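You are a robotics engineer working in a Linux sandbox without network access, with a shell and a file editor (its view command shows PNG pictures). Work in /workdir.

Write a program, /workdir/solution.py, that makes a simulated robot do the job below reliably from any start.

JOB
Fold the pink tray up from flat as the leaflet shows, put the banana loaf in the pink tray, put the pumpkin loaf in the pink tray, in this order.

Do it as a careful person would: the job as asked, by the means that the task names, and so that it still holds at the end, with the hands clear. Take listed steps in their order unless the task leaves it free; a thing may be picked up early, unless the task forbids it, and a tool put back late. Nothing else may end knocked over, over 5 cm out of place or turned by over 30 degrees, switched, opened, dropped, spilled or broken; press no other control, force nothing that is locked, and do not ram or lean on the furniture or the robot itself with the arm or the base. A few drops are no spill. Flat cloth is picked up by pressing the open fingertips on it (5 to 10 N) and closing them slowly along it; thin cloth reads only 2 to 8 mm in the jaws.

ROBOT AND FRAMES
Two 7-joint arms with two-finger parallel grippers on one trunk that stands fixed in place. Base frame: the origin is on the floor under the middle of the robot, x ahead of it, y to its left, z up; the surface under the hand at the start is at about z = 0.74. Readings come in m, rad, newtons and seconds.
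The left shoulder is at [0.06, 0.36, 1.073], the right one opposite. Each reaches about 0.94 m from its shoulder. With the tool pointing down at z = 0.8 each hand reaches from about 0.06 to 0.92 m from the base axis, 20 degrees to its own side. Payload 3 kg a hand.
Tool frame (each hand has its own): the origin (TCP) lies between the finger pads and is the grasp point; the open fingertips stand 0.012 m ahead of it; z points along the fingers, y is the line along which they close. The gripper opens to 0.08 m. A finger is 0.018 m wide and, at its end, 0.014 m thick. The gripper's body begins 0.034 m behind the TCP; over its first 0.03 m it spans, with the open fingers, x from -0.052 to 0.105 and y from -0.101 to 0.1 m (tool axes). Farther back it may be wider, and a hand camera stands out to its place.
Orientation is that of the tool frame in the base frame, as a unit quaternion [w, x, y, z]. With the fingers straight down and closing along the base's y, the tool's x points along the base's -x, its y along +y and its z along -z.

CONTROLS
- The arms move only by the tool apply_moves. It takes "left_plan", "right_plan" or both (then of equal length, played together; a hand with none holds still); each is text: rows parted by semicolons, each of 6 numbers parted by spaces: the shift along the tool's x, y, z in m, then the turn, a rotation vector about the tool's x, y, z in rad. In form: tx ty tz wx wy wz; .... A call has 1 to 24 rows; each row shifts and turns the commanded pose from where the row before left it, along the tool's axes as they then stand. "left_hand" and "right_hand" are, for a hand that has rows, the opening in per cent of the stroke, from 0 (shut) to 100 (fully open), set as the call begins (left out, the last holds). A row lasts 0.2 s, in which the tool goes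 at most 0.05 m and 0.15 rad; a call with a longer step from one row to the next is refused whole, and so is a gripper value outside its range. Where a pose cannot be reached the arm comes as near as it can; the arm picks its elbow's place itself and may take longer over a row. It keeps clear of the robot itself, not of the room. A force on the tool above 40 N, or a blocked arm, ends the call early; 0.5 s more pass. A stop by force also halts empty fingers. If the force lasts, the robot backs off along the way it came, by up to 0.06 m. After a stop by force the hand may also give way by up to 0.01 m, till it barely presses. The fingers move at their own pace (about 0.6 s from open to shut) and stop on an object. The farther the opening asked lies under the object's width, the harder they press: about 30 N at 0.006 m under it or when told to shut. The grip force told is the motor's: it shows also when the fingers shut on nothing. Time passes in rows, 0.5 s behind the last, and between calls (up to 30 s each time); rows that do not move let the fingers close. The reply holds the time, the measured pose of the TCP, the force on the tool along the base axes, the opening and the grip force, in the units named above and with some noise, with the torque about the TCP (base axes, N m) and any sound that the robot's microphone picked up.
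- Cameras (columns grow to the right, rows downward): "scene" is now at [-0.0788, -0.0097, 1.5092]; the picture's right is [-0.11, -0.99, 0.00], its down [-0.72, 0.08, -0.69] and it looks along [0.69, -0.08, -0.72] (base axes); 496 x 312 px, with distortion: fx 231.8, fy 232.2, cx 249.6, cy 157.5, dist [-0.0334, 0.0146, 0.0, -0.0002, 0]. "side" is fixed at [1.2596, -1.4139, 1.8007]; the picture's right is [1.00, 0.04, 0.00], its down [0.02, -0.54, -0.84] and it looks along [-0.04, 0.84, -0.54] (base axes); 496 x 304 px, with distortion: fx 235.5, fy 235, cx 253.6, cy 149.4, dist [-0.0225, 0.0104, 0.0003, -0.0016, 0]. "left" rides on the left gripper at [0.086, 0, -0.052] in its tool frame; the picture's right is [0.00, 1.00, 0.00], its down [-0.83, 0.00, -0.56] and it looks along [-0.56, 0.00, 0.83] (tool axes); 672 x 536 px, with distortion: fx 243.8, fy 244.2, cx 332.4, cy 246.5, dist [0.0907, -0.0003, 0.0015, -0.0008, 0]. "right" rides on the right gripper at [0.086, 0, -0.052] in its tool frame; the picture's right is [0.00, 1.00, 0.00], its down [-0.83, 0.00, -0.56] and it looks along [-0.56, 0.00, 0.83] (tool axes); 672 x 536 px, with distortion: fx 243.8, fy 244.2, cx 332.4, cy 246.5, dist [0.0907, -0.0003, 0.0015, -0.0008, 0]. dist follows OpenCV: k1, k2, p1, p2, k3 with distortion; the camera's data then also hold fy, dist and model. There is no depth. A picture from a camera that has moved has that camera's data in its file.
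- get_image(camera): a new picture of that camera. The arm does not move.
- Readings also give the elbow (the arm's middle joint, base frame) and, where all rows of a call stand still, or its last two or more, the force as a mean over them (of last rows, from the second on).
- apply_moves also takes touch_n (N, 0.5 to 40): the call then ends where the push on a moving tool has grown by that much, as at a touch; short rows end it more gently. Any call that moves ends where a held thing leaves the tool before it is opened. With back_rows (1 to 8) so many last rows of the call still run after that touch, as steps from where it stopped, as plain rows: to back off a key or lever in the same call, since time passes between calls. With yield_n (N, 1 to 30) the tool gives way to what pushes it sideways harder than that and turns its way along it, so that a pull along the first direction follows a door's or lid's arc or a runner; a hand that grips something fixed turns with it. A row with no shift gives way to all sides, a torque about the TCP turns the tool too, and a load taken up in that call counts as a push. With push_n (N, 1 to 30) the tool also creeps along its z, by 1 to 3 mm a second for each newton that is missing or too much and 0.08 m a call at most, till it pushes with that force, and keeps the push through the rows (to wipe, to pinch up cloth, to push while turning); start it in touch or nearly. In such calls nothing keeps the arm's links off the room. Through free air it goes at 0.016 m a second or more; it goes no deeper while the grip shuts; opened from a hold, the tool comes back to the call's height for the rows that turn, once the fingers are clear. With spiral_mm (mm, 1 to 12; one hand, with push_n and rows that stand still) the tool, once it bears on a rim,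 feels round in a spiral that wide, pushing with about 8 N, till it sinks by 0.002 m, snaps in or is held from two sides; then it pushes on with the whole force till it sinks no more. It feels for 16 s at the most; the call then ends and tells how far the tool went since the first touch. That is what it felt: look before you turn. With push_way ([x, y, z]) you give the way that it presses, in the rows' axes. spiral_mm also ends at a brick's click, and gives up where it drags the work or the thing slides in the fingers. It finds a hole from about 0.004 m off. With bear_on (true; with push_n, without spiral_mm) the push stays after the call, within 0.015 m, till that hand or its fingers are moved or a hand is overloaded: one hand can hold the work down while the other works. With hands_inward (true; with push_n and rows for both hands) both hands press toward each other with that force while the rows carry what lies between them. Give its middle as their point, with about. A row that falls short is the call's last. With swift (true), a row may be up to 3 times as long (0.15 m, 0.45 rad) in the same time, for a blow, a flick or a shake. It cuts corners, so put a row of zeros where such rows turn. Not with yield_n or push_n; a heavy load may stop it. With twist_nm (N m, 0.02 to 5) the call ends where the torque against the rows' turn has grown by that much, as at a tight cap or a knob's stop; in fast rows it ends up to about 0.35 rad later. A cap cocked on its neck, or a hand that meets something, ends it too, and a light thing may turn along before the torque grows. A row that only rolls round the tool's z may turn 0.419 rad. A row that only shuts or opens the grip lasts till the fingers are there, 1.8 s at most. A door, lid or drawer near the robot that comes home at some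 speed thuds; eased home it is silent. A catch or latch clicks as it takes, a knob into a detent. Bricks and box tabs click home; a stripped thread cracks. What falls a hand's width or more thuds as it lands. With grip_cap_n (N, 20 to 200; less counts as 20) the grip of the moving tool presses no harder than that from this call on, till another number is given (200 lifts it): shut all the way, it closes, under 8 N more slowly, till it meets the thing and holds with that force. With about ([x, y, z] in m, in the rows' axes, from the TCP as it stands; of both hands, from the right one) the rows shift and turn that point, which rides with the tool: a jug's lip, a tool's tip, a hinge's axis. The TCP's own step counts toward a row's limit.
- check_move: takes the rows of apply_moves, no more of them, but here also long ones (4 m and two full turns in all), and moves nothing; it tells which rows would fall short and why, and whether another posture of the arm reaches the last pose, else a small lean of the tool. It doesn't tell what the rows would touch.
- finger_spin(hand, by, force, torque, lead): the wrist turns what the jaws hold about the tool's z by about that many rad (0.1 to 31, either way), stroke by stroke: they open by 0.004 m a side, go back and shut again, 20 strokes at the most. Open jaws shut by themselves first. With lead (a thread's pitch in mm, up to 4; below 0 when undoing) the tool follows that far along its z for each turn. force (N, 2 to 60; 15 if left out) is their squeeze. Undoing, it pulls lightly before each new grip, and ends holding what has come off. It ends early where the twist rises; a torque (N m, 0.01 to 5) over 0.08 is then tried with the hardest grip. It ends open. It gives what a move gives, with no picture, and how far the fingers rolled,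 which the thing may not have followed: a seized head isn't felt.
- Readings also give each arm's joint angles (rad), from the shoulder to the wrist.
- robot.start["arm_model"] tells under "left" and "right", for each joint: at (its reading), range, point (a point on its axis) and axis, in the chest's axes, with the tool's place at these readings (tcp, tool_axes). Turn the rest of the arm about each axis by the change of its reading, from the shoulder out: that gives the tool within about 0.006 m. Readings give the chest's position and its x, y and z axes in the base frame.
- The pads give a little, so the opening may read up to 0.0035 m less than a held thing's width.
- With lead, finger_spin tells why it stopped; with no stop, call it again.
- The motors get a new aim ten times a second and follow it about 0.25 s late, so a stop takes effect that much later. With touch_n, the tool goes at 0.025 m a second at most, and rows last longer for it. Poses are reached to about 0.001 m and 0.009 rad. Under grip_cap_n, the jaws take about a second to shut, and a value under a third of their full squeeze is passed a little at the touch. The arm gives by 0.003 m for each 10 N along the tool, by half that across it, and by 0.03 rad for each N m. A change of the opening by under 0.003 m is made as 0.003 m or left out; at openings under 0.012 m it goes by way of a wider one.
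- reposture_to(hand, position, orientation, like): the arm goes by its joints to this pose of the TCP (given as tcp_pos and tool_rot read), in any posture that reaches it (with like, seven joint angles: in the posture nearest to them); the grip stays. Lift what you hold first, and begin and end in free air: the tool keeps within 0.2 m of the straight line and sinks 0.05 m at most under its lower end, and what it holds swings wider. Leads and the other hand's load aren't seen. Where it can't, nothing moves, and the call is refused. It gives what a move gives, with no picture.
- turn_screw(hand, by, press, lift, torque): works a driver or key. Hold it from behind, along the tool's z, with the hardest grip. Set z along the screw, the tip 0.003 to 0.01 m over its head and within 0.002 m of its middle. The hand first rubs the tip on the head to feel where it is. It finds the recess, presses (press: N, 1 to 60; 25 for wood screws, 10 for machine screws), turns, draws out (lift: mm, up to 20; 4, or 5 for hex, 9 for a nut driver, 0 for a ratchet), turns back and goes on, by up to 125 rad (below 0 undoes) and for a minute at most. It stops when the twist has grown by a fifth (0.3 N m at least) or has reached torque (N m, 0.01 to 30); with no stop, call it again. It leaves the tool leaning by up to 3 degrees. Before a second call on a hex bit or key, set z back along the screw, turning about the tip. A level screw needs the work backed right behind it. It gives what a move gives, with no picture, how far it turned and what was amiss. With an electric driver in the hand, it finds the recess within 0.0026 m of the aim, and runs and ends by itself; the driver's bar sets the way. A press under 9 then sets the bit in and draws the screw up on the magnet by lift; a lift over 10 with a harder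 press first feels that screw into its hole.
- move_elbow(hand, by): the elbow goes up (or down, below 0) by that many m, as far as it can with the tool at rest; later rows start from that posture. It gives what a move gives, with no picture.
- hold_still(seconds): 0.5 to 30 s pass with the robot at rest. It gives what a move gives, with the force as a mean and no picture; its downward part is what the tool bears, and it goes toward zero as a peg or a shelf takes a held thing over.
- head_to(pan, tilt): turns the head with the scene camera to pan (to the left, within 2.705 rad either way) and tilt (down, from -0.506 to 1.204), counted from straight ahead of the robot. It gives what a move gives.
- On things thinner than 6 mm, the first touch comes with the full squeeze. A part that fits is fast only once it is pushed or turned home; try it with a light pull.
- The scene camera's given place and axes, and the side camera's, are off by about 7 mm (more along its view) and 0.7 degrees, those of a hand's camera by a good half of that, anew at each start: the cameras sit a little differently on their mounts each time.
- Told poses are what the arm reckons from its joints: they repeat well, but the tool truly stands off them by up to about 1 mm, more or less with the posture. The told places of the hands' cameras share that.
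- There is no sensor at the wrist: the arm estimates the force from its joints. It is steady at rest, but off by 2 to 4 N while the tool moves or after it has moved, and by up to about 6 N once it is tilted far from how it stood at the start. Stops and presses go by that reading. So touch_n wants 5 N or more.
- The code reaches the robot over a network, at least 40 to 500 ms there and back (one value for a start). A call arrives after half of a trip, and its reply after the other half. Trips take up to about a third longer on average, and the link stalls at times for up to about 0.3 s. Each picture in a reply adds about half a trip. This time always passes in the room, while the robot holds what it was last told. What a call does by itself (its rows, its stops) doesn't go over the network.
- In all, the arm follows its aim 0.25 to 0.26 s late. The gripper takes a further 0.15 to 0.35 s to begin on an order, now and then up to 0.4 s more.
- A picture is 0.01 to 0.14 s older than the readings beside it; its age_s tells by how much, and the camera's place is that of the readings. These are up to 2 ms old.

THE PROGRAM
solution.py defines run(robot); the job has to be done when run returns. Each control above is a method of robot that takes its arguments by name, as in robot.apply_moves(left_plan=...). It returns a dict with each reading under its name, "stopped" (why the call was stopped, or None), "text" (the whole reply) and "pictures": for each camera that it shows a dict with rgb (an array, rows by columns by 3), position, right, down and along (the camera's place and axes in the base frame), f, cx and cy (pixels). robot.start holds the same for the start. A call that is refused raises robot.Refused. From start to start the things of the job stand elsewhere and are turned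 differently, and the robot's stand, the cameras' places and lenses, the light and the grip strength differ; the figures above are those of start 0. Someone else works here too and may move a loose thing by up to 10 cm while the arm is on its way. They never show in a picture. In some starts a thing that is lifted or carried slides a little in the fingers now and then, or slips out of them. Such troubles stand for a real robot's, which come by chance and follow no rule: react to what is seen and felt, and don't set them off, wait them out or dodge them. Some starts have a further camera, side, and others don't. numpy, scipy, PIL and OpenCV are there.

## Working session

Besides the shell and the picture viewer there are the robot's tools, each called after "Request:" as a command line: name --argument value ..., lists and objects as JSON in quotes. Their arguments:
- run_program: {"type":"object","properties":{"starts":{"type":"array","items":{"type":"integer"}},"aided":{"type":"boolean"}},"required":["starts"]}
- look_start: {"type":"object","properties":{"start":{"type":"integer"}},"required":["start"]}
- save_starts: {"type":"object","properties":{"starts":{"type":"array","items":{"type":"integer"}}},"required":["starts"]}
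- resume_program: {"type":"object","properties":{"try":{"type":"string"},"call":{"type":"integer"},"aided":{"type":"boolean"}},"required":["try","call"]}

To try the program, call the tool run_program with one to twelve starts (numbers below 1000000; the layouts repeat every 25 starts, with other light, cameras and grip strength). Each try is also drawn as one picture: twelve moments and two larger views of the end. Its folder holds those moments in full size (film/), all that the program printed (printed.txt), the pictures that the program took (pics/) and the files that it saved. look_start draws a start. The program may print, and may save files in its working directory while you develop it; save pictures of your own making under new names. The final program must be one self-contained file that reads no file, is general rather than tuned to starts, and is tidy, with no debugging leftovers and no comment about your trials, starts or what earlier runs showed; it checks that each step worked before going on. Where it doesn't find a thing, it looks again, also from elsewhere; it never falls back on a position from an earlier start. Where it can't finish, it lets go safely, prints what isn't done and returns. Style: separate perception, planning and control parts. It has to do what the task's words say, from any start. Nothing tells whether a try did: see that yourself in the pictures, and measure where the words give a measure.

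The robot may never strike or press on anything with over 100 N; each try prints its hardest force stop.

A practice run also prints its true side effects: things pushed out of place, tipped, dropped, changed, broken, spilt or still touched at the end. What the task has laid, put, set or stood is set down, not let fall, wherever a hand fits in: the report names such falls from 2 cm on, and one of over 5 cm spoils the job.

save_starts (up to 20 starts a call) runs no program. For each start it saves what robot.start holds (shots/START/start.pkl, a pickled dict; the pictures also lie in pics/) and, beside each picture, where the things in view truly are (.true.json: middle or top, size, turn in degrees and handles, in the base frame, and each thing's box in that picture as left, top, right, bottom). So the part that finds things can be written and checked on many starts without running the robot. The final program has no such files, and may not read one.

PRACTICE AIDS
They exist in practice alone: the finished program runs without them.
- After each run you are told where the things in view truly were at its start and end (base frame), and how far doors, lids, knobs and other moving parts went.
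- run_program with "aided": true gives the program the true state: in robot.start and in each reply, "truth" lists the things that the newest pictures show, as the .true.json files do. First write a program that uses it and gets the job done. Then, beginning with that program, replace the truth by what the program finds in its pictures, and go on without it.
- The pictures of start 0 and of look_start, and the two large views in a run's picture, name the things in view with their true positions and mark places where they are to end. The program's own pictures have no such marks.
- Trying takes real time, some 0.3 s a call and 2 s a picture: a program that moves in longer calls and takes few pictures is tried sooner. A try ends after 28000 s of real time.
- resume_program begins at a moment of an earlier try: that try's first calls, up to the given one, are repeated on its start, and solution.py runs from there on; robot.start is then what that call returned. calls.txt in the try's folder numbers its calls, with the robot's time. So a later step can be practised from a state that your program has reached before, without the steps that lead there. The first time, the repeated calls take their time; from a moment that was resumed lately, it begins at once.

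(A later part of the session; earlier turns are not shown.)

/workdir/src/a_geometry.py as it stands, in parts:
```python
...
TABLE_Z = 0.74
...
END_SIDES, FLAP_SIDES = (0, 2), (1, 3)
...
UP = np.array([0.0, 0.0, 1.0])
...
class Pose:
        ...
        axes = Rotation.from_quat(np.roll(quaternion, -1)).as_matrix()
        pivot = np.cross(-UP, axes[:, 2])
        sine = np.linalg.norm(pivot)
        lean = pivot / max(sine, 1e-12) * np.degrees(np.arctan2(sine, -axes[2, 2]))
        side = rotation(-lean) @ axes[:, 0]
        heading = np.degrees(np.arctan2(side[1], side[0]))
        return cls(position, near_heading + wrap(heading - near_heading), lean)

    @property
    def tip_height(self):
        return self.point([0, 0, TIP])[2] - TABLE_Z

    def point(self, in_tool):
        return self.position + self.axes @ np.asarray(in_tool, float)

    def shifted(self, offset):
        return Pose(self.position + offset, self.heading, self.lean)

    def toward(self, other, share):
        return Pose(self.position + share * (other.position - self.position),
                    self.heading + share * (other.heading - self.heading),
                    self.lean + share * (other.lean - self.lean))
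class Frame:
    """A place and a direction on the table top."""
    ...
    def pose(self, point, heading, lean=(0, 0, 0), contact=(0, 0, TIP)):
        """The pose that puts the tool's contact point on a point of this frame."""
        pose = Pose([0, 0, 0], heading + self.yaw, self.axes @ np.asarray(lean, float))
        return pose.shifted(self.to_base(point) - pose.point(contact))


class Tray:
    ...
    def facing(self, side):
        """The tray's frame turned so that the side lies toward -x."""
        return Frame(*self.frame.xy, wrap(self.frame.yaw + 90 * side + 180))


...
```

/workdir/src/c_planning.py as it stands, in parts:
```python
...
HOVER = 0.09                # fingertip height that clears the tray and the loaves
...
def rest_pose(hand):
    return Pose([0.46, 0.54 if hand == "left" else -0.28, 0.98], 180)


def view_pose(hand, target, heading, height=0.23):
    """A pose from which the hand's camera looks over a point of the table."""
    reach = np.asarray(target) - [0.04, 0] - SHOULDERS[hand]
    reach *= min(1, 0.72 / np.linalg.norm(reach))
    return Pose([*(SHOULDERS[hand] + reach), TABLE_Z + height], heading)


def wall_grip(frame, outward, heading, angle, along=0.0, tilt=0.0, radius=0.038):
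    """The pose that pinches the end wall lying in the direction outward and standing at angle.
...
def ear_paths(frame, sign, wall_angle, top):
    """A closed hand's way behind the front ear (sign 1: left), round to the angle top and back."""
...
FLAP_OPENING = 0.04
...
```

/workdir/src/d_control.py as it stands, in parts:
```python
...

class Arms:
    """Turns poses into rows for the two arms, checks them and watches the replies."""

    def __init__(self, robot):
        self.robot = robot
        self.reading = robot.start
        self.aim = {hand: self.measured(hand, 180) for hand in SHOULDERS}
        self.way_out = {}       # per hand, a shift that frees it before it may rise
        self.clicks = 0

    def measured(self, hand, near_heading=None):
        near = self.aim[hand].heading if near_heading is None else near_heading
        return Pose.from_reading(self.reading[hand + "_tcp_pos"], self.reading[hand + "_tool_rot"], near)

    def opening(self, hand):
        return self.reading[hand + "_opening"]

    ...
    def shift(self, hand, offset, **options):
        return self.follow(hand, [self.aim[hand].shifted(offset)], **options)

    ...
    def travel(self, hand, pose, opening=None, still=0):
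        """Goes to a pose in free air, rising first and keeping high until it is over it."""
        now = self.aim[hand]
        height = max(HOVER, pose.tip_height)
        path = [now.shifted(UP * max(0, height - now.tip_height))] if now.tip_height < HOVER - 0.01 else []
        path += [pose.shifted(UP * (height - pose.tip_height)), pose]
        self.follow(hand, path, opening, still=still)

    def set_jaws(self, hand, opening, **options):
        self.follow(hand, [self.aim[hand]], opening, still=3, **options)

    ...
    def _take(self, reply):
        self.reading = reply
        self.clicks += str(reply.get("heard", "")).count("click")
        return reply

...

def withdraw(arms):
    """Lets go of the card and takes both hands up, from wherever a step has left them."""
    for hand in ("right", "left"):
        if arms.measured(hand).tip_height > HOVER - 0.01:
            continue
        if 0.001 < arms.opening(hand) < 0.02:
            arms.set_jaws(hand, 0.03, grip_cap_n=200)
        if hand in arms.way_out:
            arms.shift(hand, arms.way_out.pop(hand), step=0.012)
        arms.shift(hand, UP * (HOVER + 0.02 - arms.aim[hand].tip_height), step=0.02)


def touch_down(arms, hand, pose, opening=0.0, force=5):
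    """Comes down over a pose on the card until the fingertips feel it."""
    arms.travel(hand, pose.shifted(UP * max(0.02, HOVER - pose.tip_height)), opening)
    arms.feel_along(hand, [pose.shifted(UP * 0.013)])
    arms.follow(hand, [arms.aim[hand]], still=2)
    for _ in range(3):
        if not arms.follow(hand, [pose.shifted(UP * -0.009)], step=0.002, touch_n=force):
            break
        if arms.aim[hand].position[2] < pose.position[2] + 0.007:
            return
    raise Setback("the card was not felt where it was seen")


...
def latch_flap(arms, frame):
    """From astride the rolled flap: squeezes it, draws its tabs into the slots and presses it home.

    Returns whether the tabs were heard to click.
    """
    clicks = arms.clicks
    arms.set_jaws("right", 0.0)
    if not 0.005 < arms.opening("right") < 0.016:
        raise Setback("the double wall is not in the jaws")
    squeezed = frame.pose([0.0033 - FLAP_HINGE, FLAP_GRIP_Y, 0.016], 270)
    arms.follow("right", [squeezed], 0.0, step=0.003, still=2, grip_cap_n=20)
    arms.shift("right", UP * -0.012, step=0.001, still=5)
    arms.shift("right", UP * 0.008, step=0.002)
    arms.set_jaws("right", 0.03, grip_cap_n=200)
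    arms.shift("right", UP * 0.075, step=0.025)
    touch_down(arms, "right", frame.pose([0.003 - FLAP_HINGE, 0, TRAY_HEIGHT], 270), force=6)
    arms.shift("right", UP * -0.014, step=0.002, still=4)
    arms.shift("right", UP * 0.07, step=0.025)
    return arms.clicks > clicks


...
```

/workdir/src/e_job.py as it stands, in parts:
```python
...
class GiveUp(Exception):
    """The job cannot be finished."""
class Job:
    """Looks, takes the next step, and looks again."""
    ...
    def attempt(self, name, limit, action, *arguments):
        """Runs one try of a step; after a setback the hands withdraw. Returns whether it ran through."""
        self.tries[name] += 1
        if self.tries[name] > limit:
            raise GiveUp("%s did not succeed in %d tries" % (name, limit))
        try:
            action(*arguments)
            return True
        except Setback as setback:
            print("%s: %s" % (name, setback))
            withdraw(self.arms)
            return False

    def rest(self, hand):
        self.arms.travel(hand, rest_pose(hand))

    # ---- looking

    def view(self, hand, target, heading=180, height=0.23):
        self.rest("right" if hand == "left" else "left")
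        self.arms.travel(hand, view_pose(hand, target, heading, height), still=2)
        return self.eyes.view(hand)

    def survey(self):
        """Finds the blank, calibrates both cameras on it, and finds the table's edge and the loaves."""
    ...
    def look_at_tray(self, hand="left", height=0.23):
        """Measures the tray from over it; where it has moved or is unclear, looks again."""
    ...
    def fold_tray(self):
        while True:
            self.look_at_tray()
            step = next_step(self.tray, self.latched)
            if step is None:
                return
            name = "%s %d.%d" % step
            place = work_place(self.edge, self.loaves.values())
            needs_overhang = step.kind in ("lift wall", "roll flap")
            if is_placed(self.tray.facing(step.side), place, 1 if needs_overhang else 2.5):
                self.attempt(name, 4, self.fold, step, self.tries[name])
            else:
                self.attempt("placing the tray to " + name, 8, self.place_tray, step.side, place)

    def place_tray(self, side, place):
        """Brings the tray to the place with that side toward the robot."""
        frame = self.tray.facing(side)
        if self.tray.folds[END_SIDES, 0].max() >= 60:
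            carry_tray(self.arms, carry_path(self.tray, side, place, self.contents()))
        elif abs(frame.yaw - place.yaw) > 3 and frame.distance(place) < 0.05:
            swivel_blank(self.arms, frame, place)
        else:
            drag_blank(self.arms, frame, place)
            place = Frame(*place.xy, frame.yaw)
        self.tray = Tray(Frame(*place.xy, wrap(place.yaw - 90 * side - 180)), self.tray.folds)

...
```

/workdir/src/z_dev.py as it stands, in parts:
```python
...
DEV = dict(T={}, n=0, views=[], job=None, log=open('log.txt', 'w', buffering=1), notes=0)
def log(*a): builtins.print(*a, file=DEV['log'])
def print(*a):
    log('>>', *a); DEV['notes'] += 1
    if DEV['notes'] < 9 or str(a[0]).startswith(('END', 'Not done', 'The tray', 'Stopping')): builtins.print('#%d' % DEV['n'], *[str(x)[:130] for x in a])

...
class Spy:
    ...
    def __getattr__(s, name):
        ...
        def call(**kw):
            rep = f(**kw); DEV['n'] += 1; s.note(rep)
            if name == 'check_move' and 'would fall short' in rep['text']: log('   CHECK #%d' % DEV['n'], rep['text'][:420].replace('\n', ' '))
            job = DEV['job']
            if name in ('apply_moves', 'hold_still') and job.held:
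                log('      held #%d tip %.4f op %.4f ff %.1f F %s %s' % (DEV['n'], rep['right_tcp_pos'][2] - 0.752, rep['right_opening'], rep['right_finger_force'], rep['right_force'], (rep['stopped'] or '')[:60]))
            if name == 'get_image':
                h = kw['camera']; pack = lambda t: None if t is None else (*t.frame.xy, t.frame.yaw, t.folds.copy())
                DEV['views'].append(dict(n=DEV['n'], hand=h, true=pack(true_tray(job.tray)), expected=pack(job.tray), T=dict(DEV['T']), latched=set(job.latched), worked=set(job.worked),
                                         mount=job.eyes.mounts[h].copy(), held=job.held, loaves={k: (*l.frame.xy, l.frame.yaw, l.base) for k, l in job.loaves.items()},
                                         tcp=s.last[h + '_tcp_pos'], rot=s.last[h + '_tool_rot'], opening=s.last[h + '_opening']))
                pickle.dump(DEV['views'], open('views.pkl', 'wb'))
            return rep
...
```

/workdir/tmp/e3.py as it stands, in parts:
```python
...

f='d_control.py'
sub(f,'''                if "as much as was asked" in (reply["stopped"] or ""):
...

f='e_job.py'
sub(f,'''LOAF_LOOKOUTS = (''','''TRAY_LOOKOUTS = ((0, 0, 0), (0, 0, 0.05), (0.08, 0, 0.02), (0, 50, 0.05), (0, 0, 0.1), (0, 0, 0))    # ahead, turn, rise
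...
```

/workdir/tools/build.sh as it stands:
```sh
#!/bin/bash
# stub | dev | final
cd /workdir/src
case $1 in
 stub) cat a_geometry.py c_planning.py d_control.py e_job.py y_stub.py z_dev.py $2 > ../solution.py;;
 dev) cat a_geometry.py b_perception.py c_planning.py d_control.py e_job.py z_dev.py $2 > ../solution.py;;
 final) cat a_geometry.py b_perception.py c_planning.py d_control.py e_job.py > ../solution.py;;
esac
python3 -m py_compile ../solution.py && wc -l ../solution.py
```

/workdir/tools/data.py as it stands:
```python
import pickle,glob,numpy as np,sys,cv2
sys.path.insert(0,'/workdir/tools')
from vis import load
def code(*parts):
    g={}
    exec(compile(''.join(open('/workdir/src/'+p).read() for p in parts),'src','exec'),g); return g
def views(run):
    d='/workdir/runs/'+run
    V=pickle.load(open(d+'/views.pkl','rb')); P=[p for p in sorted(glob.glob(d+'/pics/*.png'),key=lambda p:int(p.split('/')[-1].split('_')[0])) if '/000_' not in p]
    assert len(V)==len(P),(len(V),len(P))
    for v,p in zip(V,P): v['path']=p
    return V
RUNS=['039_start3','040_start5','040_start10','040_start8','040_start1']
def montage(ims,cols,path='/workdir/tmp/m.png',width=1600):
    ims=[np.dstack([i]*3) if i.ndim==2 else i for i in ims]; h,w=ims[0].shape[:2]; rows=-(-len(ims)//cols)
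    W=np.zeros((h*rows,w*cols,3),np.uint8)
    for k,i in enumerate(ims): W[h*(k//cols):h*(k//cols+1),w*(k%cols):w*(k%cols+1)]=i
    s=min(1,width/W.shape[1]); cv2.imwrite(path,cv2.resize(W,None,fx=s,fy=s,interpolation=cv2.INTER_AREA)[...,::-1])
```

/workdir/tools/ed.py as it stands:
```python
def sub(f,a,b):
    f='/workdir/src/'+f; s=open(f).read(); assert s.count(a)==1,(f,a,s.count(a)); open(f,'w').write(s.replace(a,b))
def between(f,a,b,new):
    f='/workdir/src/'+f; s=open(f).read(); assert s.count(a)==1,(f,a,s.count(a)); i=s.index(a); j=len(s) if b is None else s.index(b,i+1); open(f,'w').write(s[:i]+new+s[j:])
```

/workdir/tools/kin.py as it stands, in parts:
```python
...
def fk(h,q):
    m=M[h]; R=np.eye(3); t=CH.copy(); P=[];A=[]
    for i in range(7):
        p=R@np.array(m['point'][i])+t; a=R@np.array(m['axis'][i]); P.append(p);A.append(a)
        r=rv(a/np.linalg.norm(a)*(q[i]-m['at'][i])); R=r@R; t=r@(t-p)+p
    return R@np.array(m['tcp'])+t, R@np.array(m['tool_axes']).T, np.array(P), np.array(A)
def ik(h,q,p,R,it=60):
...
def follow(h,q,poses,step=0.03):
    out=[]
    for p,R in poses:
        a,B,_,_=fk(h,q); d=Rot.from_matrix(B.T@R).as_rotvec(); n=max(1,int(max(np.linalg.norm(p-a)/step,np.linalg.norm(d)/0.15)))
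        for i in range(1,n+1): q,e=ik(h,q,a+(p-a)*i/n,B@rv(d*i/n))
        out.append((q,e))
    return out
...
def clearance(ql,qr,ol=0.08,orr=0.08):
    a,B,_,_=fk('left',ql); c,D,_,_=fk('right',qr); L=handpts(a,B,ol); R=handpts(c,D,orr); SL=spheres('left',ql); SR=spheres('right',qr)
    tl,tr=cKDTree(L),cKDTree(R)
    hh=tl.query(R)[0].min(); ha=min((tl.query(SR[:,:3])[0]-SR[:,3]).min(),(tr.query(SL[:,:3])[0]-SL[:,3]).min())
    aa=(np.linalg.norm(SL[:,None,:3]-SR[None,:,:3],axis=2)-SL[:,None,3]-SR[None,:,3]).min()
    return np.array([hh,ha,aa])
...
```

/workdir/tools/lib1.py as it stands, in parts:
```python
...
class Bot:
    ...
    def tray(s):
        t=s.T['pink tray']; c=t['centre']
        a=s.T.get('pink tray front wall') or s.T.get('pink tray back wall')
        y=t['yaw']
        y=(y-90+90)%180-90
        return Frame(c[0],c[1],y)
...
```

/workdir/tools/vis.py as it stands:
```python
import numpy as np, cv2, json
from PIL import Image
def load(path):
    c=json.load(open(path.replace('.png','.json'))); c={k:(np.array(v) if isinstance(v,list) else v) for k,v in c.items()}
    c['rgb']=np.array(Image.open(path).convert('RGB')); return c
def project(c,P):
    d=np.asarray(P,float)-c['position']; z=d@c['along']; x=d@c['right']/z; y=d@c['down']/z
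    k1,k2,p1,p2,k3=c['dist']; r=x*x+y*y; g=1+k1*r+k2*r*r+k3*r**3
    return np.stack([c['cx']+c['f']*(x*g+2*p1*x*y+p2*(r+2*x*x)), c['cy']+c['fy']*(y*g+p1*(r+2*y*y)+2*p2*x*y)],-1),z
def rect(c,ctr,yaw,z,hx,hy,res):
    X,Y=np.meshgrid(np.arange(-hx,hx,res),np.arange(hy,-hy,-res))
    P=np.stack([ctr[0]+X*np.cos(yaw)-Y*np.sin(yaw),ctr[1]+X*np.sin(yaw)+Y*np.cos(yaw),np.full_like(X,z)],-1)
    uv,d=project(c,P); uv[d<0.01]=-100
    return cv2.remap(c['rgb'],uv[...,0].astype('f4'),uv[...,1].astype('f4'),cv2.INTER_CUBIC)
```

```bash
cd /workdir; ls runs/041_start2; sed -n '280,284p' runs/041_start2/calls.txt | cut -c1-200; cat > tmp/k1.py <<'E'
import sys; sys.path.insert(0,'/workdir/tools')
from kin import *
from data import code
g=code('a_geometry.py','c_planning.py'); globals().update({k:v for k,v in g.items() if k not in('M',)})
def chain(h,q,poses):
    return [o[0] for o in follow(h,q,[(p.position,p.axes) for p in poses])]
def posture(h,pose,like):
    q=np.array(like,float)
    for k in range(30):
        q,e=ik(h,q+(np.array(like)-q)*0.3,pose.position,pose.axes)
    return q
for like in ([0,-0.2,0,2.4,0,0.8,0],[0.5,-0.3,-0.4,2.4,0,0.8,0],[1.0,-0.4,-1.0,2.4,-0.4,0.8,0.2],[1.4,-0.5,-1.5,2.4,-0.7,0.8,0.4]):
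  for X,Y in ((0.535,0.19),(0.565,0.19),(0.565,0.26),(0.635,0.19)):
    F=Frame(X,Y,0)
    ql=posture('left',view_pose('left',F.xy,180),like); qr=posture('right',rest_pose('right'),like)
    if X==0.535: print(like,'L',ql,fk('left',ql)[2][3],'R',qr,fk('right',qr)[2][3])
    out=[]
    for sign in (1,-1):
        worker,holder=("left","right") if sign>0 else ("right","left"); q={'left':ql,'right':qr}
        behind,stroke,back=ear_paths(F,sign,81,169)
        qh=chain(holder,q[holder],[wall_grip(F,180,180+90*sign,81,sign*0.05,sign*20)])[-1]
        qs=chain(worker,q[worker],behind+stroke)
        c=np.min([clearance(*((w,qh) if sign>0 else (qh,w)),0,0) for w in qs],axis=0); out.append(c)
    print('   ',X,Y,*out)
F=Frame(0.5647,0.19,0)
behind,stroke,back=ear_paths(F,-1,81,163)
qh=chain('left',[-0.1,0.1,0.4,2.6,1.,0.3,-2.2],[wall_grip(F,180,90,81,-0.05,-20)])[-1]
qs=chain('right',[-1.5,-0.5,2.3,2.2,1.2,0.6,-1.6],behind+stroke)
print(np.array([clearance(qh,w,0,0) for w in qs]).T)
E
python3 tmp/k1.py
```

```text
calls.txt
film
film.png
log.txt
pics
printed.txt
solution.py
views.pkl
280 398.4 s apply_moves
281 398.7 s check_move
282 399.9 s apply_moves
283 400.1 s check_move
284 403.3 s apply_moves
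[0, -0.2, 0, 2.4, 0, 0.8, 0] L [ 0.164 -0.096  0.209  2.466  0.028  0.77   0.351] [0.107 0.335 1.395] R [ 0.087 -0.289  0.113  2.641  0.045  0.788  0.163] [ 0.048 -0.352  1.399]
    0.535 0.19 [0.022 0.065 0.035] [0.022 0.06  0.031]
    0.565 0.19 [0.022 0.069 0.038] [0.022 0.062 0.043]
    0.565 0.26 [0.022 0.065 0.035] [0.022 0.059 0.041]
    0.635 0.19 [0.022 0.08  0.053] [0.022 0.082 0.083]
[0.5, -0.3, -0.4, 2.4, 0, 0.8, 0] L [ 0.601 -0.096 -0.229  2.466 -0.031  0.77   0.396] [0.112 0.347 1.395] R [ 0.475 -0.299 -0.284  2.64  -0.116  0.792  0.285] [ 0.055 -0.388  1.398]
    0.535 0.19 [0.022 0.063 0.033] [0.022 0.06  0.004]
    0.565 0.19 [0.022 0.066 0.035] [0.022 0.059 0.004]
    0.565 0.26 [0.022 0.062 0.033] [0.022 0.06  0.028]
    0.635 0.19 [0.022 0.072 0.043] [0.022 0.061 0.019]
[1.0, -0.4, -1.0, 2.4, -0.4, 0.8, 0.2] L [ 1.219 -0.141 -0.849  2.464 -0.151  0.777  0.484] [0.121 0.372 1.393] R [ 1.002 -0.41  -0.821  2.626 -0.401  0.845  0.498] [ 0.071 -0.455  1.385]
    0.535 0.19 [0.022 0.082 0.081] [ 0.022  0.06  -0.021]
    0.565 0.19 [0.022 0.082 0.052] [ 0.022  0.059 -0.02 ]
    0.565 0.26 [0.022 0.082 0.098] [0.022 0.06  0.002]
    0.635 0.19 [0.022 0.068 0.034] [ 0.022  0.058 -0.013]
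[1.4, -0.5, -1.5, 2.4, -0.7, 0.8, 0.4] L [ 1.696 -0.36  -1.319  2.445 -0.473  0.848  0.719] [0.151 0.441 1.376] R [ 1.283 -0.592 -1.094  2.602 -0.655  0.952  0.688] [ 0.089 -0.52   1.356]
    0.535 0.19 [0.022 0.082 0.099] [0.022 0.082 0.099]
    0.565 0.19 [0.022 0.082 0.099] [0.022 0.082 0.099]
    0.565 0.26 [0.063 0.117 0.143] [0.075 0.126 0.156]
    0.635 0.19 [0.022 0.082 0.099] [0.036 0.096 0.115]
[[ 0.103  0.088  0.101  0.112  0.115  0.109  0.095  0.078  0.065  0.048  0.028]
 [ 0.069  0.106  0.116  0.124  0.129  0.129  0.116  0.098  0.086  0.072  0.061]
 [ 0.058  0.043  0.049  0.052  0.052  0.046  0.033  0.017  0.005 -0.01  -0.023]]
```

```bash
cd /workdir; cat > tmp/p3.py <<'E'

TABLE_Z += 0.03
def quat(p): return np.roll(Rotation.from_matrix(p.axes).as_quat(), 1).tolist()
def probe(job):
    a = job.arms; out = []
    def J(tag):
        L = a.reading; out.append((tag, L['left_joint angles'], L['right_joint angles']))
        log(tag, np.round(L['left_joint angles'], 2), np.round(L['left_elbow'], 2), np.round(L['right_joint angles'], 2), np.round(L['right_elbow'], 2))
        pickle.dump(out, open('joints.pkl', 'wb'))
    like = {0: [0,-0.2,0,2.4,0,0.8,0], 1: [0.8,-0.35,-0.7,2.4,-0.3,0.8,0.3], 2: [1.4,-0.5,-1.5,2.4,-0.7,0.8,0.4]}
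    for k in like:
        for X, Y in ((0.535, 0.19), (0.565, 0.24)):
            F = Frame(X, Y, 0)
            for sign in (1, -1):
                job.rest('right'); a.travel('left', view_pose('left', F.xy, 180))
                J('back %d' % k)
                for h in ('left', 'right'):
                    try:
                        r = a._take(a.robot.reposture_to(hand=h, position=a.aim[h].position.tolist(), orientation=quat(a.aim[h]), like=like[k]))
                        if k == 0 and sign == 1: log(r['text'][:300].replace('\n', ' '))
                    except a.robot.Refused as e: log('refused', e)
                J('reset %d t=%.1f' % (k, a.reading['time_s']))
                worker, holder = ("left", "right") if sign > 0 else ("right", "left")
                behind, stroke, back = ear_paths(F, sign, 81, 169)
                try:
                    a.travel(worker, F.pose([-0.1, sign * 0.2, 0.13], 180 - 90 * sign, (-20 * sign, 0, 0)), 0.0)
                    a.travel(holder, wall_grip(F, 180, 180 + 90 * sign, 81, sign * 0.05, sign * 20))
                    a.follow(worker, behind); J('behind %d %.3f %.2f %d' % (k, X, Y, sign))
                    a.follow(worker, stroke, step=0.02); J('stroke %d %.3f %.2f %d' % (k, X, Y, sign))
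                    a.follow(worker, back)
                except Setback as e: log('SETBACK', e); J('failed')
    raise GiveUp('probe')
Job.survey = probe
E
tools/build.sh dev /workdir/tmp/p3.py
```

```text
1614 ../solution.py
```

Request:
run_program --starts '[2]'

```text
start 2: the program ran to its end; ended at 304 s after 193 calls; force stops 0; side effects: none; picture: runs/045_start2/film.png
truly, at the start (base frame, m): pink tray middle [0.734, 0.159, 0.741], turned 81.0 degrees; banana loaf middle [0.656, -0.284, 0.771], turned -34.0 degrees; pink tray inside top [0.73, 0.159, 0.743], turned 81.0 degrees; pumpkin loaf middle [0.707, -0.208, 0.771], turned -34.0 degrees; loaf board middle [0.682, -0.246, 0.744], turned -34.0 degrees; pink tray left inner wall middle [0.708, -0.009, 0.741], turned to 0.0 degrees (shut 90.0, open 0.0); pink tray back wall middle [0.63, 0.175, 0.741], turned to -0.0 degrees (shut 90.0, open 0.0); pink tray right back ear middle [0.649, 0.289, 0.741], turned to 0.0 degrees (shut 90.0, open 0.0); pink tray left wall top middle [0.712, 0.02, 0.741], turned to 0.0 degrees (shut 90.0, open 0.0); pink tray left back ear middle [0.613, 0.061, 0.741], turned to 0.0 degrees (shut 90.0, open 0.0); pink tray left outer wall middle [0.717, 0.05, 0.741], turned to 0.0 degrees (shut 90.0, open 0.0); pink tray right outer wall middle [0.751, 0.267, 0.741], turned to 0.0 degrees (shut 90.0, open 0.0); pink tray left front ear middle [0.819, 0.028, 0.741], turned to 0.0 degrees (shut 90.0, open 0.0); pink tray right wall top middle [0.756, 0.297, 0.741], turned to 0.0 degrees (shut 90.0, open 0.0); pink tray right inner wall middle [0.76, 0.326, 0.741], turned to 0.0 degrees (shut 90.0, open 0.0); pink tray front wall middle [0.838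, 0.142, 0.741], turned to 0.0 degrees (shut 90.0, open 0.0)
truly, at the end (base frame, m): pink tray middle [0.734, 0.159, 0.741], turned 81.0 degrees; banana loaf middle [0.656, -0.284, 0.771], turned -34.0 degrees; pink tray inside top [0.73, 0.159, 0.743], turned 81.0 degrees; pumpkin loaf middle [0.707, -0.208, 0.771], turned -34.0 degrees; pink tray right back ear middle [0.649, 0.289, 0.741], turned to 0.0 degrees (shut 90.0, open 0.0); pink tray back wall middle [0.63, 0.175, 0.741], turned to -0.0 degrees (shut 90.0, open 0.0); pink tray left back ear middle [0.613, 0.061, 0.741], turned to 0.0 degrees (shut 90.0, open 0.0); pink tray right outer wall middle [0.751, 0.267, 0.741], turned to 0.0 degrees (shut 90.0, open 0.0); pink tray right wall top middle [0.756, 0.297, 0.741], turned to 0.0 degrees (shut 90.0, open 0.0); pink tray right inner wall middle [0.76, 0.326, 0.741], turned to 0.0 degrees (shut 90.0, open 0.0); pink tray left outer wall middle [0.717, 0.05, 0.741], turned to 0.0 degrees (shut 90.0, open 0.0); pink tray left wall top middle [0.712, 0.02, 0.741], turned to 0.0 degrees (shut 90.0, open 0.0); pink tray left inner wall middle [0.708, -0.009, 0.741], turned to 0.0 degrees (shut 90.0, open 0.0); pink tray right front ear middle [0.855, 0.256, 0.741], turned to 0.0 degrees (shut 90.0, open 0.0); pink tray front wall middle [0.838, 0.142, 0.741], turned to 0.0 degrees (shut 90.0, open 0.0); pink tray left front ear middle [0.819, 0.028, 0.741], turned to 0.0 degrees (shut 90.0, open 0.0)
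truly, parts that move: pink tray left inner wall turns from 90 (shut) to 0 (open) degrees: 0 at the start, 0 to 0 on the way, 0 at the end; pink tray back wall turns from 90 (shut) to 0 (open) degrees: -0 at the start, -0 to -0 on the way, -0 at the end; pink tray right back ear turns from 90 (shut) to 0 (open) degrees: 0 at the start, 0 to 0 on the way, 0 at the end; pink tray left wall top turns from 90 (shut) to 0 (open) degrees: 0 at the start, 0 to 0 on the way, 0 at the end; pink tray left back ear turns from 90 (shut) to 0 (open) degrees: 0 at the start, 0 to 0 on the way, 0 at the end; pink tray left outer wall turns from 90 (shut) to 0 (open) degrees: 0 at the start, 0 to 0 on the way, 0 at the end; pink tray right outer wall turns from 90 (shut) to 0 (open) degrees: 0 at the start, 0 to 0 on the way, 0 at the end; pink tray left front ear turns from 90 (shut) to 0 (open) degrees: 0 at the start, 0 to 0 on the way, 0 at the end
#189 Stopping: probe.
#193 Not done: folding the tray, putting the banana loaf in the tray, putting the pumpkin loaf in the tray.
#193 END real 184
```

```bash
cd /workdir; cut -c1-260 runs/045_start2/log.txt | grep -v '^back' | head -50; cat > tmp/k2.py <<'E'
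import sys; sys.path.insert(0,'/workdir/tools')
from kin import *
for tag,l,r in pickle.load(open(sys.argv[1],'rb')):
    if tag.startswith(('stroke','failed')): print(tag,clearance(l,r,0,0))
E
python3 tmp/k2.py runs/045_start2/joints.pkl
```

```text
time_s: 4.1 left_tcp_pos: [0.4954, 0.1903, 1.0] left_tool_rot: [-0.001, 0.0, 1.0, 0.0] left_force: [-0.1, 0.3, 0.6] left_moment: [-0.05, 0.14, -0.2] left_opening: 0.0799 left_finger_force: 0.0 left_joint angles: [0.058, -0.152, 0.312, 2.433, 0.063, 0.855, 0.32
time_s: 5.2 left_tcp_pos: [0.4952, 0.1902, 0.9999] left_tool_rot: [-0.001, 0.0, 1.0, 0.0] left_force: [-0.5, -0.2, 0.4] left_moment: [-0.07, 0.11, -0.19] left_opening: 0.0799 left_finger_force: 0.0 left_joint angles: [0.058, -0.152, 0.312, 2.433, 0.061, 0.855,
reset 0 t=5.2 [ 0.06 -0.15  0.31  2.43  0.06  0.86  0.33] [0.09 0.33 1.4 ] [ 0.04 -0.29  0.16  2.64  0.06  0.79  0.15] [ 0.05 -0.35  1.4 ]
behind 0 0.535 0.19 1 [ 0.36  0.12 -0.17  2.78  1.13  0.4  -2.46] [0.17 0.33 1.38] [ 0.63  0.62  0.24  2.12 -0.18  0.06 -0.62] [ 0.25 -0.2   1.28]
stroke 0 0.535 0.19 1 [ 0.41  0.26 -0.1   2.55  1.04  0.42 -2.23] [0.21 0.3  1.36] [ 0.63  0.62  0.24  2.12 -0.18  0.06 -0.62] [ 0.25 -0.2   1.28]
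reset 0 t=30.0 [ 0.08 -0.15  0.29  2.43  0.06  0.86  0.33] [0.09 0.33 1.4 ] [ 0.02 -0.29  0.18  2.64  0.08  0.79  0.14] [ 0.05 -0.35  1.4 ]
behind 0 0.535 0.19 -1 [ 0.34  0.21  0.03  2.63  1.49  0.26 -2.67] [0.2  0.31 1.36] [ 0.57  0.49  0.35  2.31  0.52  0.12 -1.21] [ 0.23 -0.22  1.32]
stroke 0 0.535 0.19 -1 [ 0.34  0.21  0.03  2.63  1.49  0.26 -2.67] [0.2  0.31 1.36] [ 0.7   0.66  0.19  1.95  0.38  0.3  -1.09] [ 0.25 -0.18  1.27]
time_s: 53.9 left_tcp_pos: [0.5251, 0.2391, 1.0002] left_tool_rot: [0.001, 0.001, 1.0, -0.001] left_force: [-1.2, 0.8, 1.2] left_moment: [0.02, 0.1, -0.24] left_opening: 0.0 left_finger_force: 22.6 left_joint angles: [0.073, -0.11, 0.18, 2.393, 0.028, 0.857, 0
time_s: 55.2 left_tcp_pos: [0.5253, 0.2396, 1.0002] left_tool_rot: [0.0, 0.001, 1.0, -0.001] left_force: [-0.7, 0.9, 0.0] left_moment: [-0.03, 0.17, 0.06] left_opening: 0.0 left_finger_force: 22.8 left_joint angles: [0.07, -0.11, 0.18, 2.391, 0.028, 0.857, 0.2
reset 0 t=55.2 [ 0.07 -0.11  0.18  2.39  0.03  0.86  0.23] [0.1  0.34 1.4 ] [ 0.04 -0.29  0.16  2.64  0.06  0.79  0.15] [ 0.05 -0.35  1.4 ]
behind 0 0.565 0.24 1 [ 0.16  0.16 -0.14  2.7   0.95  0.46 -2.45] [0.19 0.35 1.37] [ 0.62  0.74  0.28  1.89 -0.28  0.18 -0.53] [ 0.27 -0.18  1.25]
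stroke 0 0.565 0.24 1 [ 0.22  0.29 -0.06  2.48  0.89  0.47 -2.23] [0.23 0.33 1.35] [ 0.62  0.74  0.28  1.89 -0.28  0.18 -0.54] [ 0.27 -0.18  1.25]
reset 0 t=79.9 [ 0.09 -0.11  0.16  2.39  0.02  0.86  0.24] [0.1  0.34 1.4 ] [-0.01 -0.29  0.21  2.64  0.08  0.79  0.13] [ 0.05 -0.34  1.4 ]
behind 0 0.565 0.24 -1 [ 0.19  0.24  0.02  2.59  1.3   0.31 -2.65] [0.21 0.33 1.36] [ 0.58  0.6   0.34  2.12  0.23  0.19 -0.96] [ 0.25 -0.2   1.29]
stroke 0 0.565 0.24 -1 [ 0.19  0.24  0.02  2.59  1.3   0.31 -2.65] [0.21 0.33 1.36] [ 0.66  0.8   0.24  1.71  0.16  0.4  -0.9 ] [ 0.27 -0.17  1.24]
reset 1 t=106.9 [ 0.92 -0.17 -0.54  2.43 -0.11  0.86  0.45] [0.1  0.37 1.4 ] [ 0.78 -0.34 -0.59  2.63 -0.26  0.81  0.39] [ 0.06 -0.42  1.39]
behind 1 0.535 0.19 1 [ 1.86 -0.41 -1.97  2.87 -0.17  0.16 -1.54] [0.18 0.49 1.35] [ 1.01  0.6  -0.03  2.07  0.75  0.12 -1.34] [ 0.19 -0.15  1.29]
stroke 1 0.535 0.19 1 [ 2.29 -0.5  -2.2   2.63 -0.23  0.2  -1.33] [0.24 0.46 1.33] [ 1.01  0.6  -0.03  2.07  0.75  0.12 -1.34] [ 0.19 -0.15  1.29]
reset 1 t=131.3 [ 0.94 -0.18 -0.57  2.44 -0.13  0.86  0.47] [0.1  0.38 1.4 ] [ 0.72 -0.33 -0.54  2.64 -0.23  0.8   0.36] [ 0.06 -0.42  1.39]
behind 1 0.535 0.19 -1 [ 2.32 -0.42 -2.13  2.79  0.3  -0.09 -1.79] [0.23 0.44 1.34] [ 1.29  0.5  -0.33  2.22  1.19  0.36 -1.66] [ 0.15 -0.16  1.31]
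stroke 1 0.535 0.19 -1 [ 2.32 -0.42 -2.13  2.79  0.3  -0.09 -1.79] [0.23 0.44 1.34] [ 0.7   0.66  0.19  1.95  0.39  0.3  -1.1 ] [ 0.25 -0.18  1.27]
reset 1 t=157.9 [ 0.89 -0.13 -0.63  2.39 -0.11  0.86  0.33] [0.11 0.37 1.4 ] [ 0.77 -0.34 -0.59  2.64 -0.26  0.8   0.39] [ 0.06 -0.42  1.39]
behind 1 0.565 0.24 1 [ 1.85 -0.39 -2.05  2.77 -0.02  0.26 -1.76] [0.17 0.49 1.35] [ 1.02  0.72 -0.07  1.86  0.56  0.22 -1.15] [ 0.21 -0.13  1.26]
stroke 1 0.565 0.24 1 [ 2.25 -0.49 -2.25  2.55 -0.11  0.28 -1.52] [0.23 0.47 1.33] [ 1.02  0.72 -0.07  1.86  0.56  0.22 -1.14] [ 0.21 -0.13  1.26]
reset 1 t=184.9 [ 0.9  -0.13 -0.64  2.39 -0.11  0.86  0.33] [0.11 0.37 1.4 ] [ 0.73 -0.33 -0.55  2.64 -0.23  0.81  0.37] [ 0.06 -0.42  1.4 ]
behind 1 0.565 0.24 -1 [ 1.14  0.4  -0.92  2.57  1.52  0.6  -2.72] [0.19 0.24 1.34] [ 1.16  0.59 -0.22  2.05  0.97  0.37 -1.47] [ 0.17 -0.15  1.29]
stroke 1 0.565 0.24 -1 [ 1.14  0.4  -0.92  2.57  1.52  0.6  -2.72] [0.19 0.24 1.34] [ 1.07  0.8  -0.21  1.66  0.76  0.52 -1.26] [ 0.21 -0.12  1.24]
reset 2 t=211.9 [ 1.56 -0.37 -1.16  2.42 -0.43  0.92  0.7 ] [0.13 0.44 1.38] [ 1.3  -0.62 -1.12  2.6  -0.69  0.96  0.71] [ 0.09 -0.53  1.35]
behind 2 0.535 0.19 1 [ 1.51 -1.   -1.92  2.75 -1.34  0.63 -0.75] [0.12 0.64 1.22] [ 2.86 -1.34 -1.92  1.98 -1.71  0.84  0.17] [ 0.38 -0.37  1.12]
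stroke 2 0.535 0.19 1 [ 1.86 -1.07 -1.94  2.51 -1.3   0.66 -0.61] [0.22 0.62 1.2 ] [ 2.86 -1.34 -1.92  1.98 -1.71  0.84  0.17] [ 0.38 -0.37  1.12]
reset 2 t=238.8 [ 1.56 -0.37 -1.17  2.42 -0.43  0.92  0.69] [0.14 0.44 1.38] [ 1.31 -0.62 -1.12  2.6  -0.68  0.97  0.71] [ 0.09 -0.53  1.35]
behind 2 0.535 0.19 -1 [ 1.97 -0.73 -2.13  2.63 -1.47  0.22 -0.45] [0.22 0.56 1.28] [ 2.82 -1.01 -2.08  2.2  -1.38  0.52  0.11] [ 0.36 -0.38  1.21]
stroke 2 0.535 0.19 -1 [ 1.97 -0.73 -2.13  2.63 -1.47  0.22 -0.45] [0.22 0.56 1.28] [ 2.86 -1.51 -1.82  1.84 -1.57  0.96 -0.03] [ 0.39 -0.37  1.07]
reset 2 t=263.9 [ 1.51 -0.33 -1.23  2.38 -0.39  0.91  0.54] [0.13 0.44 1.38] [ 1.3  -0.62 -1.12  2.6  -0.68  0.96  0.7 ] [ 0.09 -0.53  1.35]
behind 2 0.565 0.24 1 [ 1.46 -1.   -1.92  2.66 -1.22  0.67 -0.94] [0.1  0.65 1.22] [ 1.16  0.74 -0.21  1.84  0.79  0.27 -1.3 ] [ 0.18 -0.12  1.25]
stroke 2 0.565 0.24 1 [ 1.8  -1.06 -1.95  2.45 -1.19  0.67 -0.8 ] [0.2  0.62 1.2 ] [ 1.16  0.74 -0.21  1.84  0.79  0.27 -1.3 ] [ 0.18 -0.12  1.25]
reset 2 t=291.1 [ 1.56 -0.37 -1.27  2.37 -0.45  0.93  0.59] [0.14 0.45 1.38] [ 1.31 -0.62 -1.11  2.6  -0.69  0.97  0.71] [ 0.09 -0.53  1.35]
behind 2 0.565 0.24 -1 [ 1.78 -0.86 -2.05  2.58 -1.35  0.36 -0.72] [0.19 0.6  1.25] [ 2.86 -1.28 -1.95  2.   -1.47  0.77  0.08] [ 0.38 -0.37  1.13]
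   CHECK #189 right hand would fall short: row 11, 12, 13, 14 (row 11: joint 1, 2 at its end (1 is at the shoulder); short by 0.015 m and 0.0 rad; another posture of the arm reaches the last pose)
SETBACK a pose is out of reach
failed [ 1.78 -0.86 -2.05  2.58 -1.35  0.36 -0.72] [0.19 0.6  1.25] [ 2.86 -1.28 -1.95  2.   -1.47  0.77  0.08] [ 0.38 -0.37  1.13]
>> Stopping: probe.
>> Not done: folding the tray, putting the banana loaf in the tray, putting the pumpkin loaf in the tray.
>> END real 184
stroke 0 0.535 0.19 1 [0.022 0.07  0.039]
stroke 0 0.535 0.19 -1 [0.022 0.058 0.021]
stroke 0 0.565 0.24 1 [0.023 0.07  0.039]
stroke 0 0.565 0.24 -1 [0.023 0.058 0.038]
stroke 1 0.535 0.19 1 [0.023 0.083 0.084]
stroke 1 0.535 0.19 -1 [0.023 0.081 0.064]
stroke 1 0.565 0.24 1 [0.023 0.082 0.082]
stroke 1 0.565 0.24 -1 [0.021 0.058 0.006]
stroke 2 0.535 0.19 1 [0.022 0.082 0.099]
stroke 2 0.535 0.19 -1 [0.021 0.081 0.098]
stroke 2 0.565 0.24 1 [0.022 0.082 0.098]
failed [0.088 0.142 0.161]
```

```bash
cd /workdir; python3 - <<'E'
import sys; sys.path.insert(0,'tools')
from ed import *
sub('d_control.py','''class Arms:
''','''UPRIGHT_POSTURE = [0, -0.2, 0, 2.4, 0, 0.8, 0]      # joint angles with the elbow straight up


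class Arms:
''')
sub('d_control.py','''    def set_jaws(self, hand''','''    def straighten(self, hand):
        """Brings an elbow that has wandered sideways back up, with the hand upright and in free air."""
        forearm_roll, pose = self.reading[hand + "_joint angles"][4], self.aim[hand]
        if abs(forearm_roll) > 0.15:
            with suppress(self.robot.Refused):
                self._take(self.robot.reposture_to(hand=hand, position=pose.position.tolist(),
                                                   orientation=pose.quaternion, like=UPRIGHT_POSTURE))
                self.aim[hand] = self.measured(hand)

    def set_jaws(self, hand''')
sub('a_geometry.py','''    @property
    def tip_height''','''    @property
    def quaternion(self):
        return np.roll(Rotation.from_matrix(self.axes).as_quat(), 1).tolist()

    @property
    def tip_height''')
between('d_control.py','def withdraw(arms):','def touch_down','''def withdraw(arms, keep_hold=False):
    """Lets go of the card and takes both hands up, from wherever a step has left them."""
    for hand in ("right", "left"):
        if arms.measured(hand).tip_height > HOVER - 0.01:
            continue
        if hand in arms.way_out:
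            arms.shift(hand, arms.way_out.pop(hand), step=0.012)
        elif 0.001 < arms.opening(hand) < 0.045 and not keep_hold:
            arms.set_jaws(hand, min(arms.opening(hand) + 0.045, 0.07), grip_cap_n=200)
        arms.shift(hand, UP * (HOVER + 0.02 - arms.aim[hand].tip_height), step=0.012)


''')
sub('d_control.py','''    clicks = arms.clicks
    arms.set_jaws("right", 0.0)
    if not 0.005''','''    clicks = arms.clicks
    arms.set_jaws("right", 0.0)
    for _ in range(4):
        if arms.opening("right") > 0.0115:      # the inner wall has caught short of the outer one
            arms.set_jaws("right", FLAP_OPENING)
            arms.set_jaws("right", 0.0)
    if not 0.005''')
sub('e_job.py','''            withdraw(self.arms)
            return False''','''            withdraw(self.arms, keep_hold=self.held is not None)
            return False''')
sub('e_job.py','''        self.arms.travel(hand, rest_pose(hand))
''','''        self.arms.travel(hand, rest_pose(hand))
        self.arms.straighten(hand)
''')
sub('e_job.py','''                self.attempt(name, 4, self.fold, step, self.tries[name])
''','''                self.attempt(name, 4, self.fold, step, self.tries[name])
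''')
sub('e_job.py','''            self.look_at_tray()
            step = next_step''','''            self.look_at_tray()
            if self.arms.aim["left"].heading == 180:
                self.arms.straighten("left")
            step = next_step''')
sub('e_job.py','''        frame = self.tray.facing(side)
        if self.tray.folds[END_SIDES, 0].max()''','''        frame = self.tray.facing(side)
        self.rest("right")
        if self.tray.folds[END_SIDES, 0].max()''')
E
grep -n "heading == 180" src/*
```

```text
src/e_job.py:143:            if self.arms.aim["left"].heading == 180:
```

```bash
cd /workdir; python3 - <<'E'
import sys; sys.path.insert(0,'tools')
from ed import *
sub('e_job.py','''            if self.arms.aim["left"].heading == 180:
                self.arms.straighten("left")
''','')
sub('e_job.py','''        return self.eyes.view(hand)

    def survey''','''        if heading == 180 and self.held is None:
            self.arms.straighten(hand)
        return self.eyes.view(hand)

    def survey''')
sub('d_control.py','''                self._take(self.robot.reposture_to(hand=hand, position=pose.position.tolist(),
                                                   orientation=pose.quaternion, like=UPRIGHT_POSTURE))
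                self.aim[hand] = self.measured(hand)
''','''                self._take(self.robot.reposture_to(hand=hand, position=pose.position.tolist(),
                                                   orientation=pose.quaternion, like=UPRIGHT_POSTURE))
            if self.reading["stopped"]:
                self.aim = {hand: self.measured(hand) for hand in self.aim}
''')
sub('z_dev.py','''            if name == 'get_image':''','''            if name == 'reposture_to':
                h = kw['hand']; log('      posture #%d' % DEV['n'], h, np.round(rep[h + '_joint angles'], 1), np.round((np.array(rep[h + '_tcp_pos']) - kw['position']) * 1e3, 1))
            if name == 'apply_moves' and 'left_plan' not in kw and kw.get('right_hand') == 0 and 0.006 < rep['right_opening'] < 0.04: log('      shut #%d %.4f' % (DEV['n'], rep['right_opening']))
            if name == 'get_image':''')
E
tools/build.sh dev
```

```text
1609 ../solution.py
```

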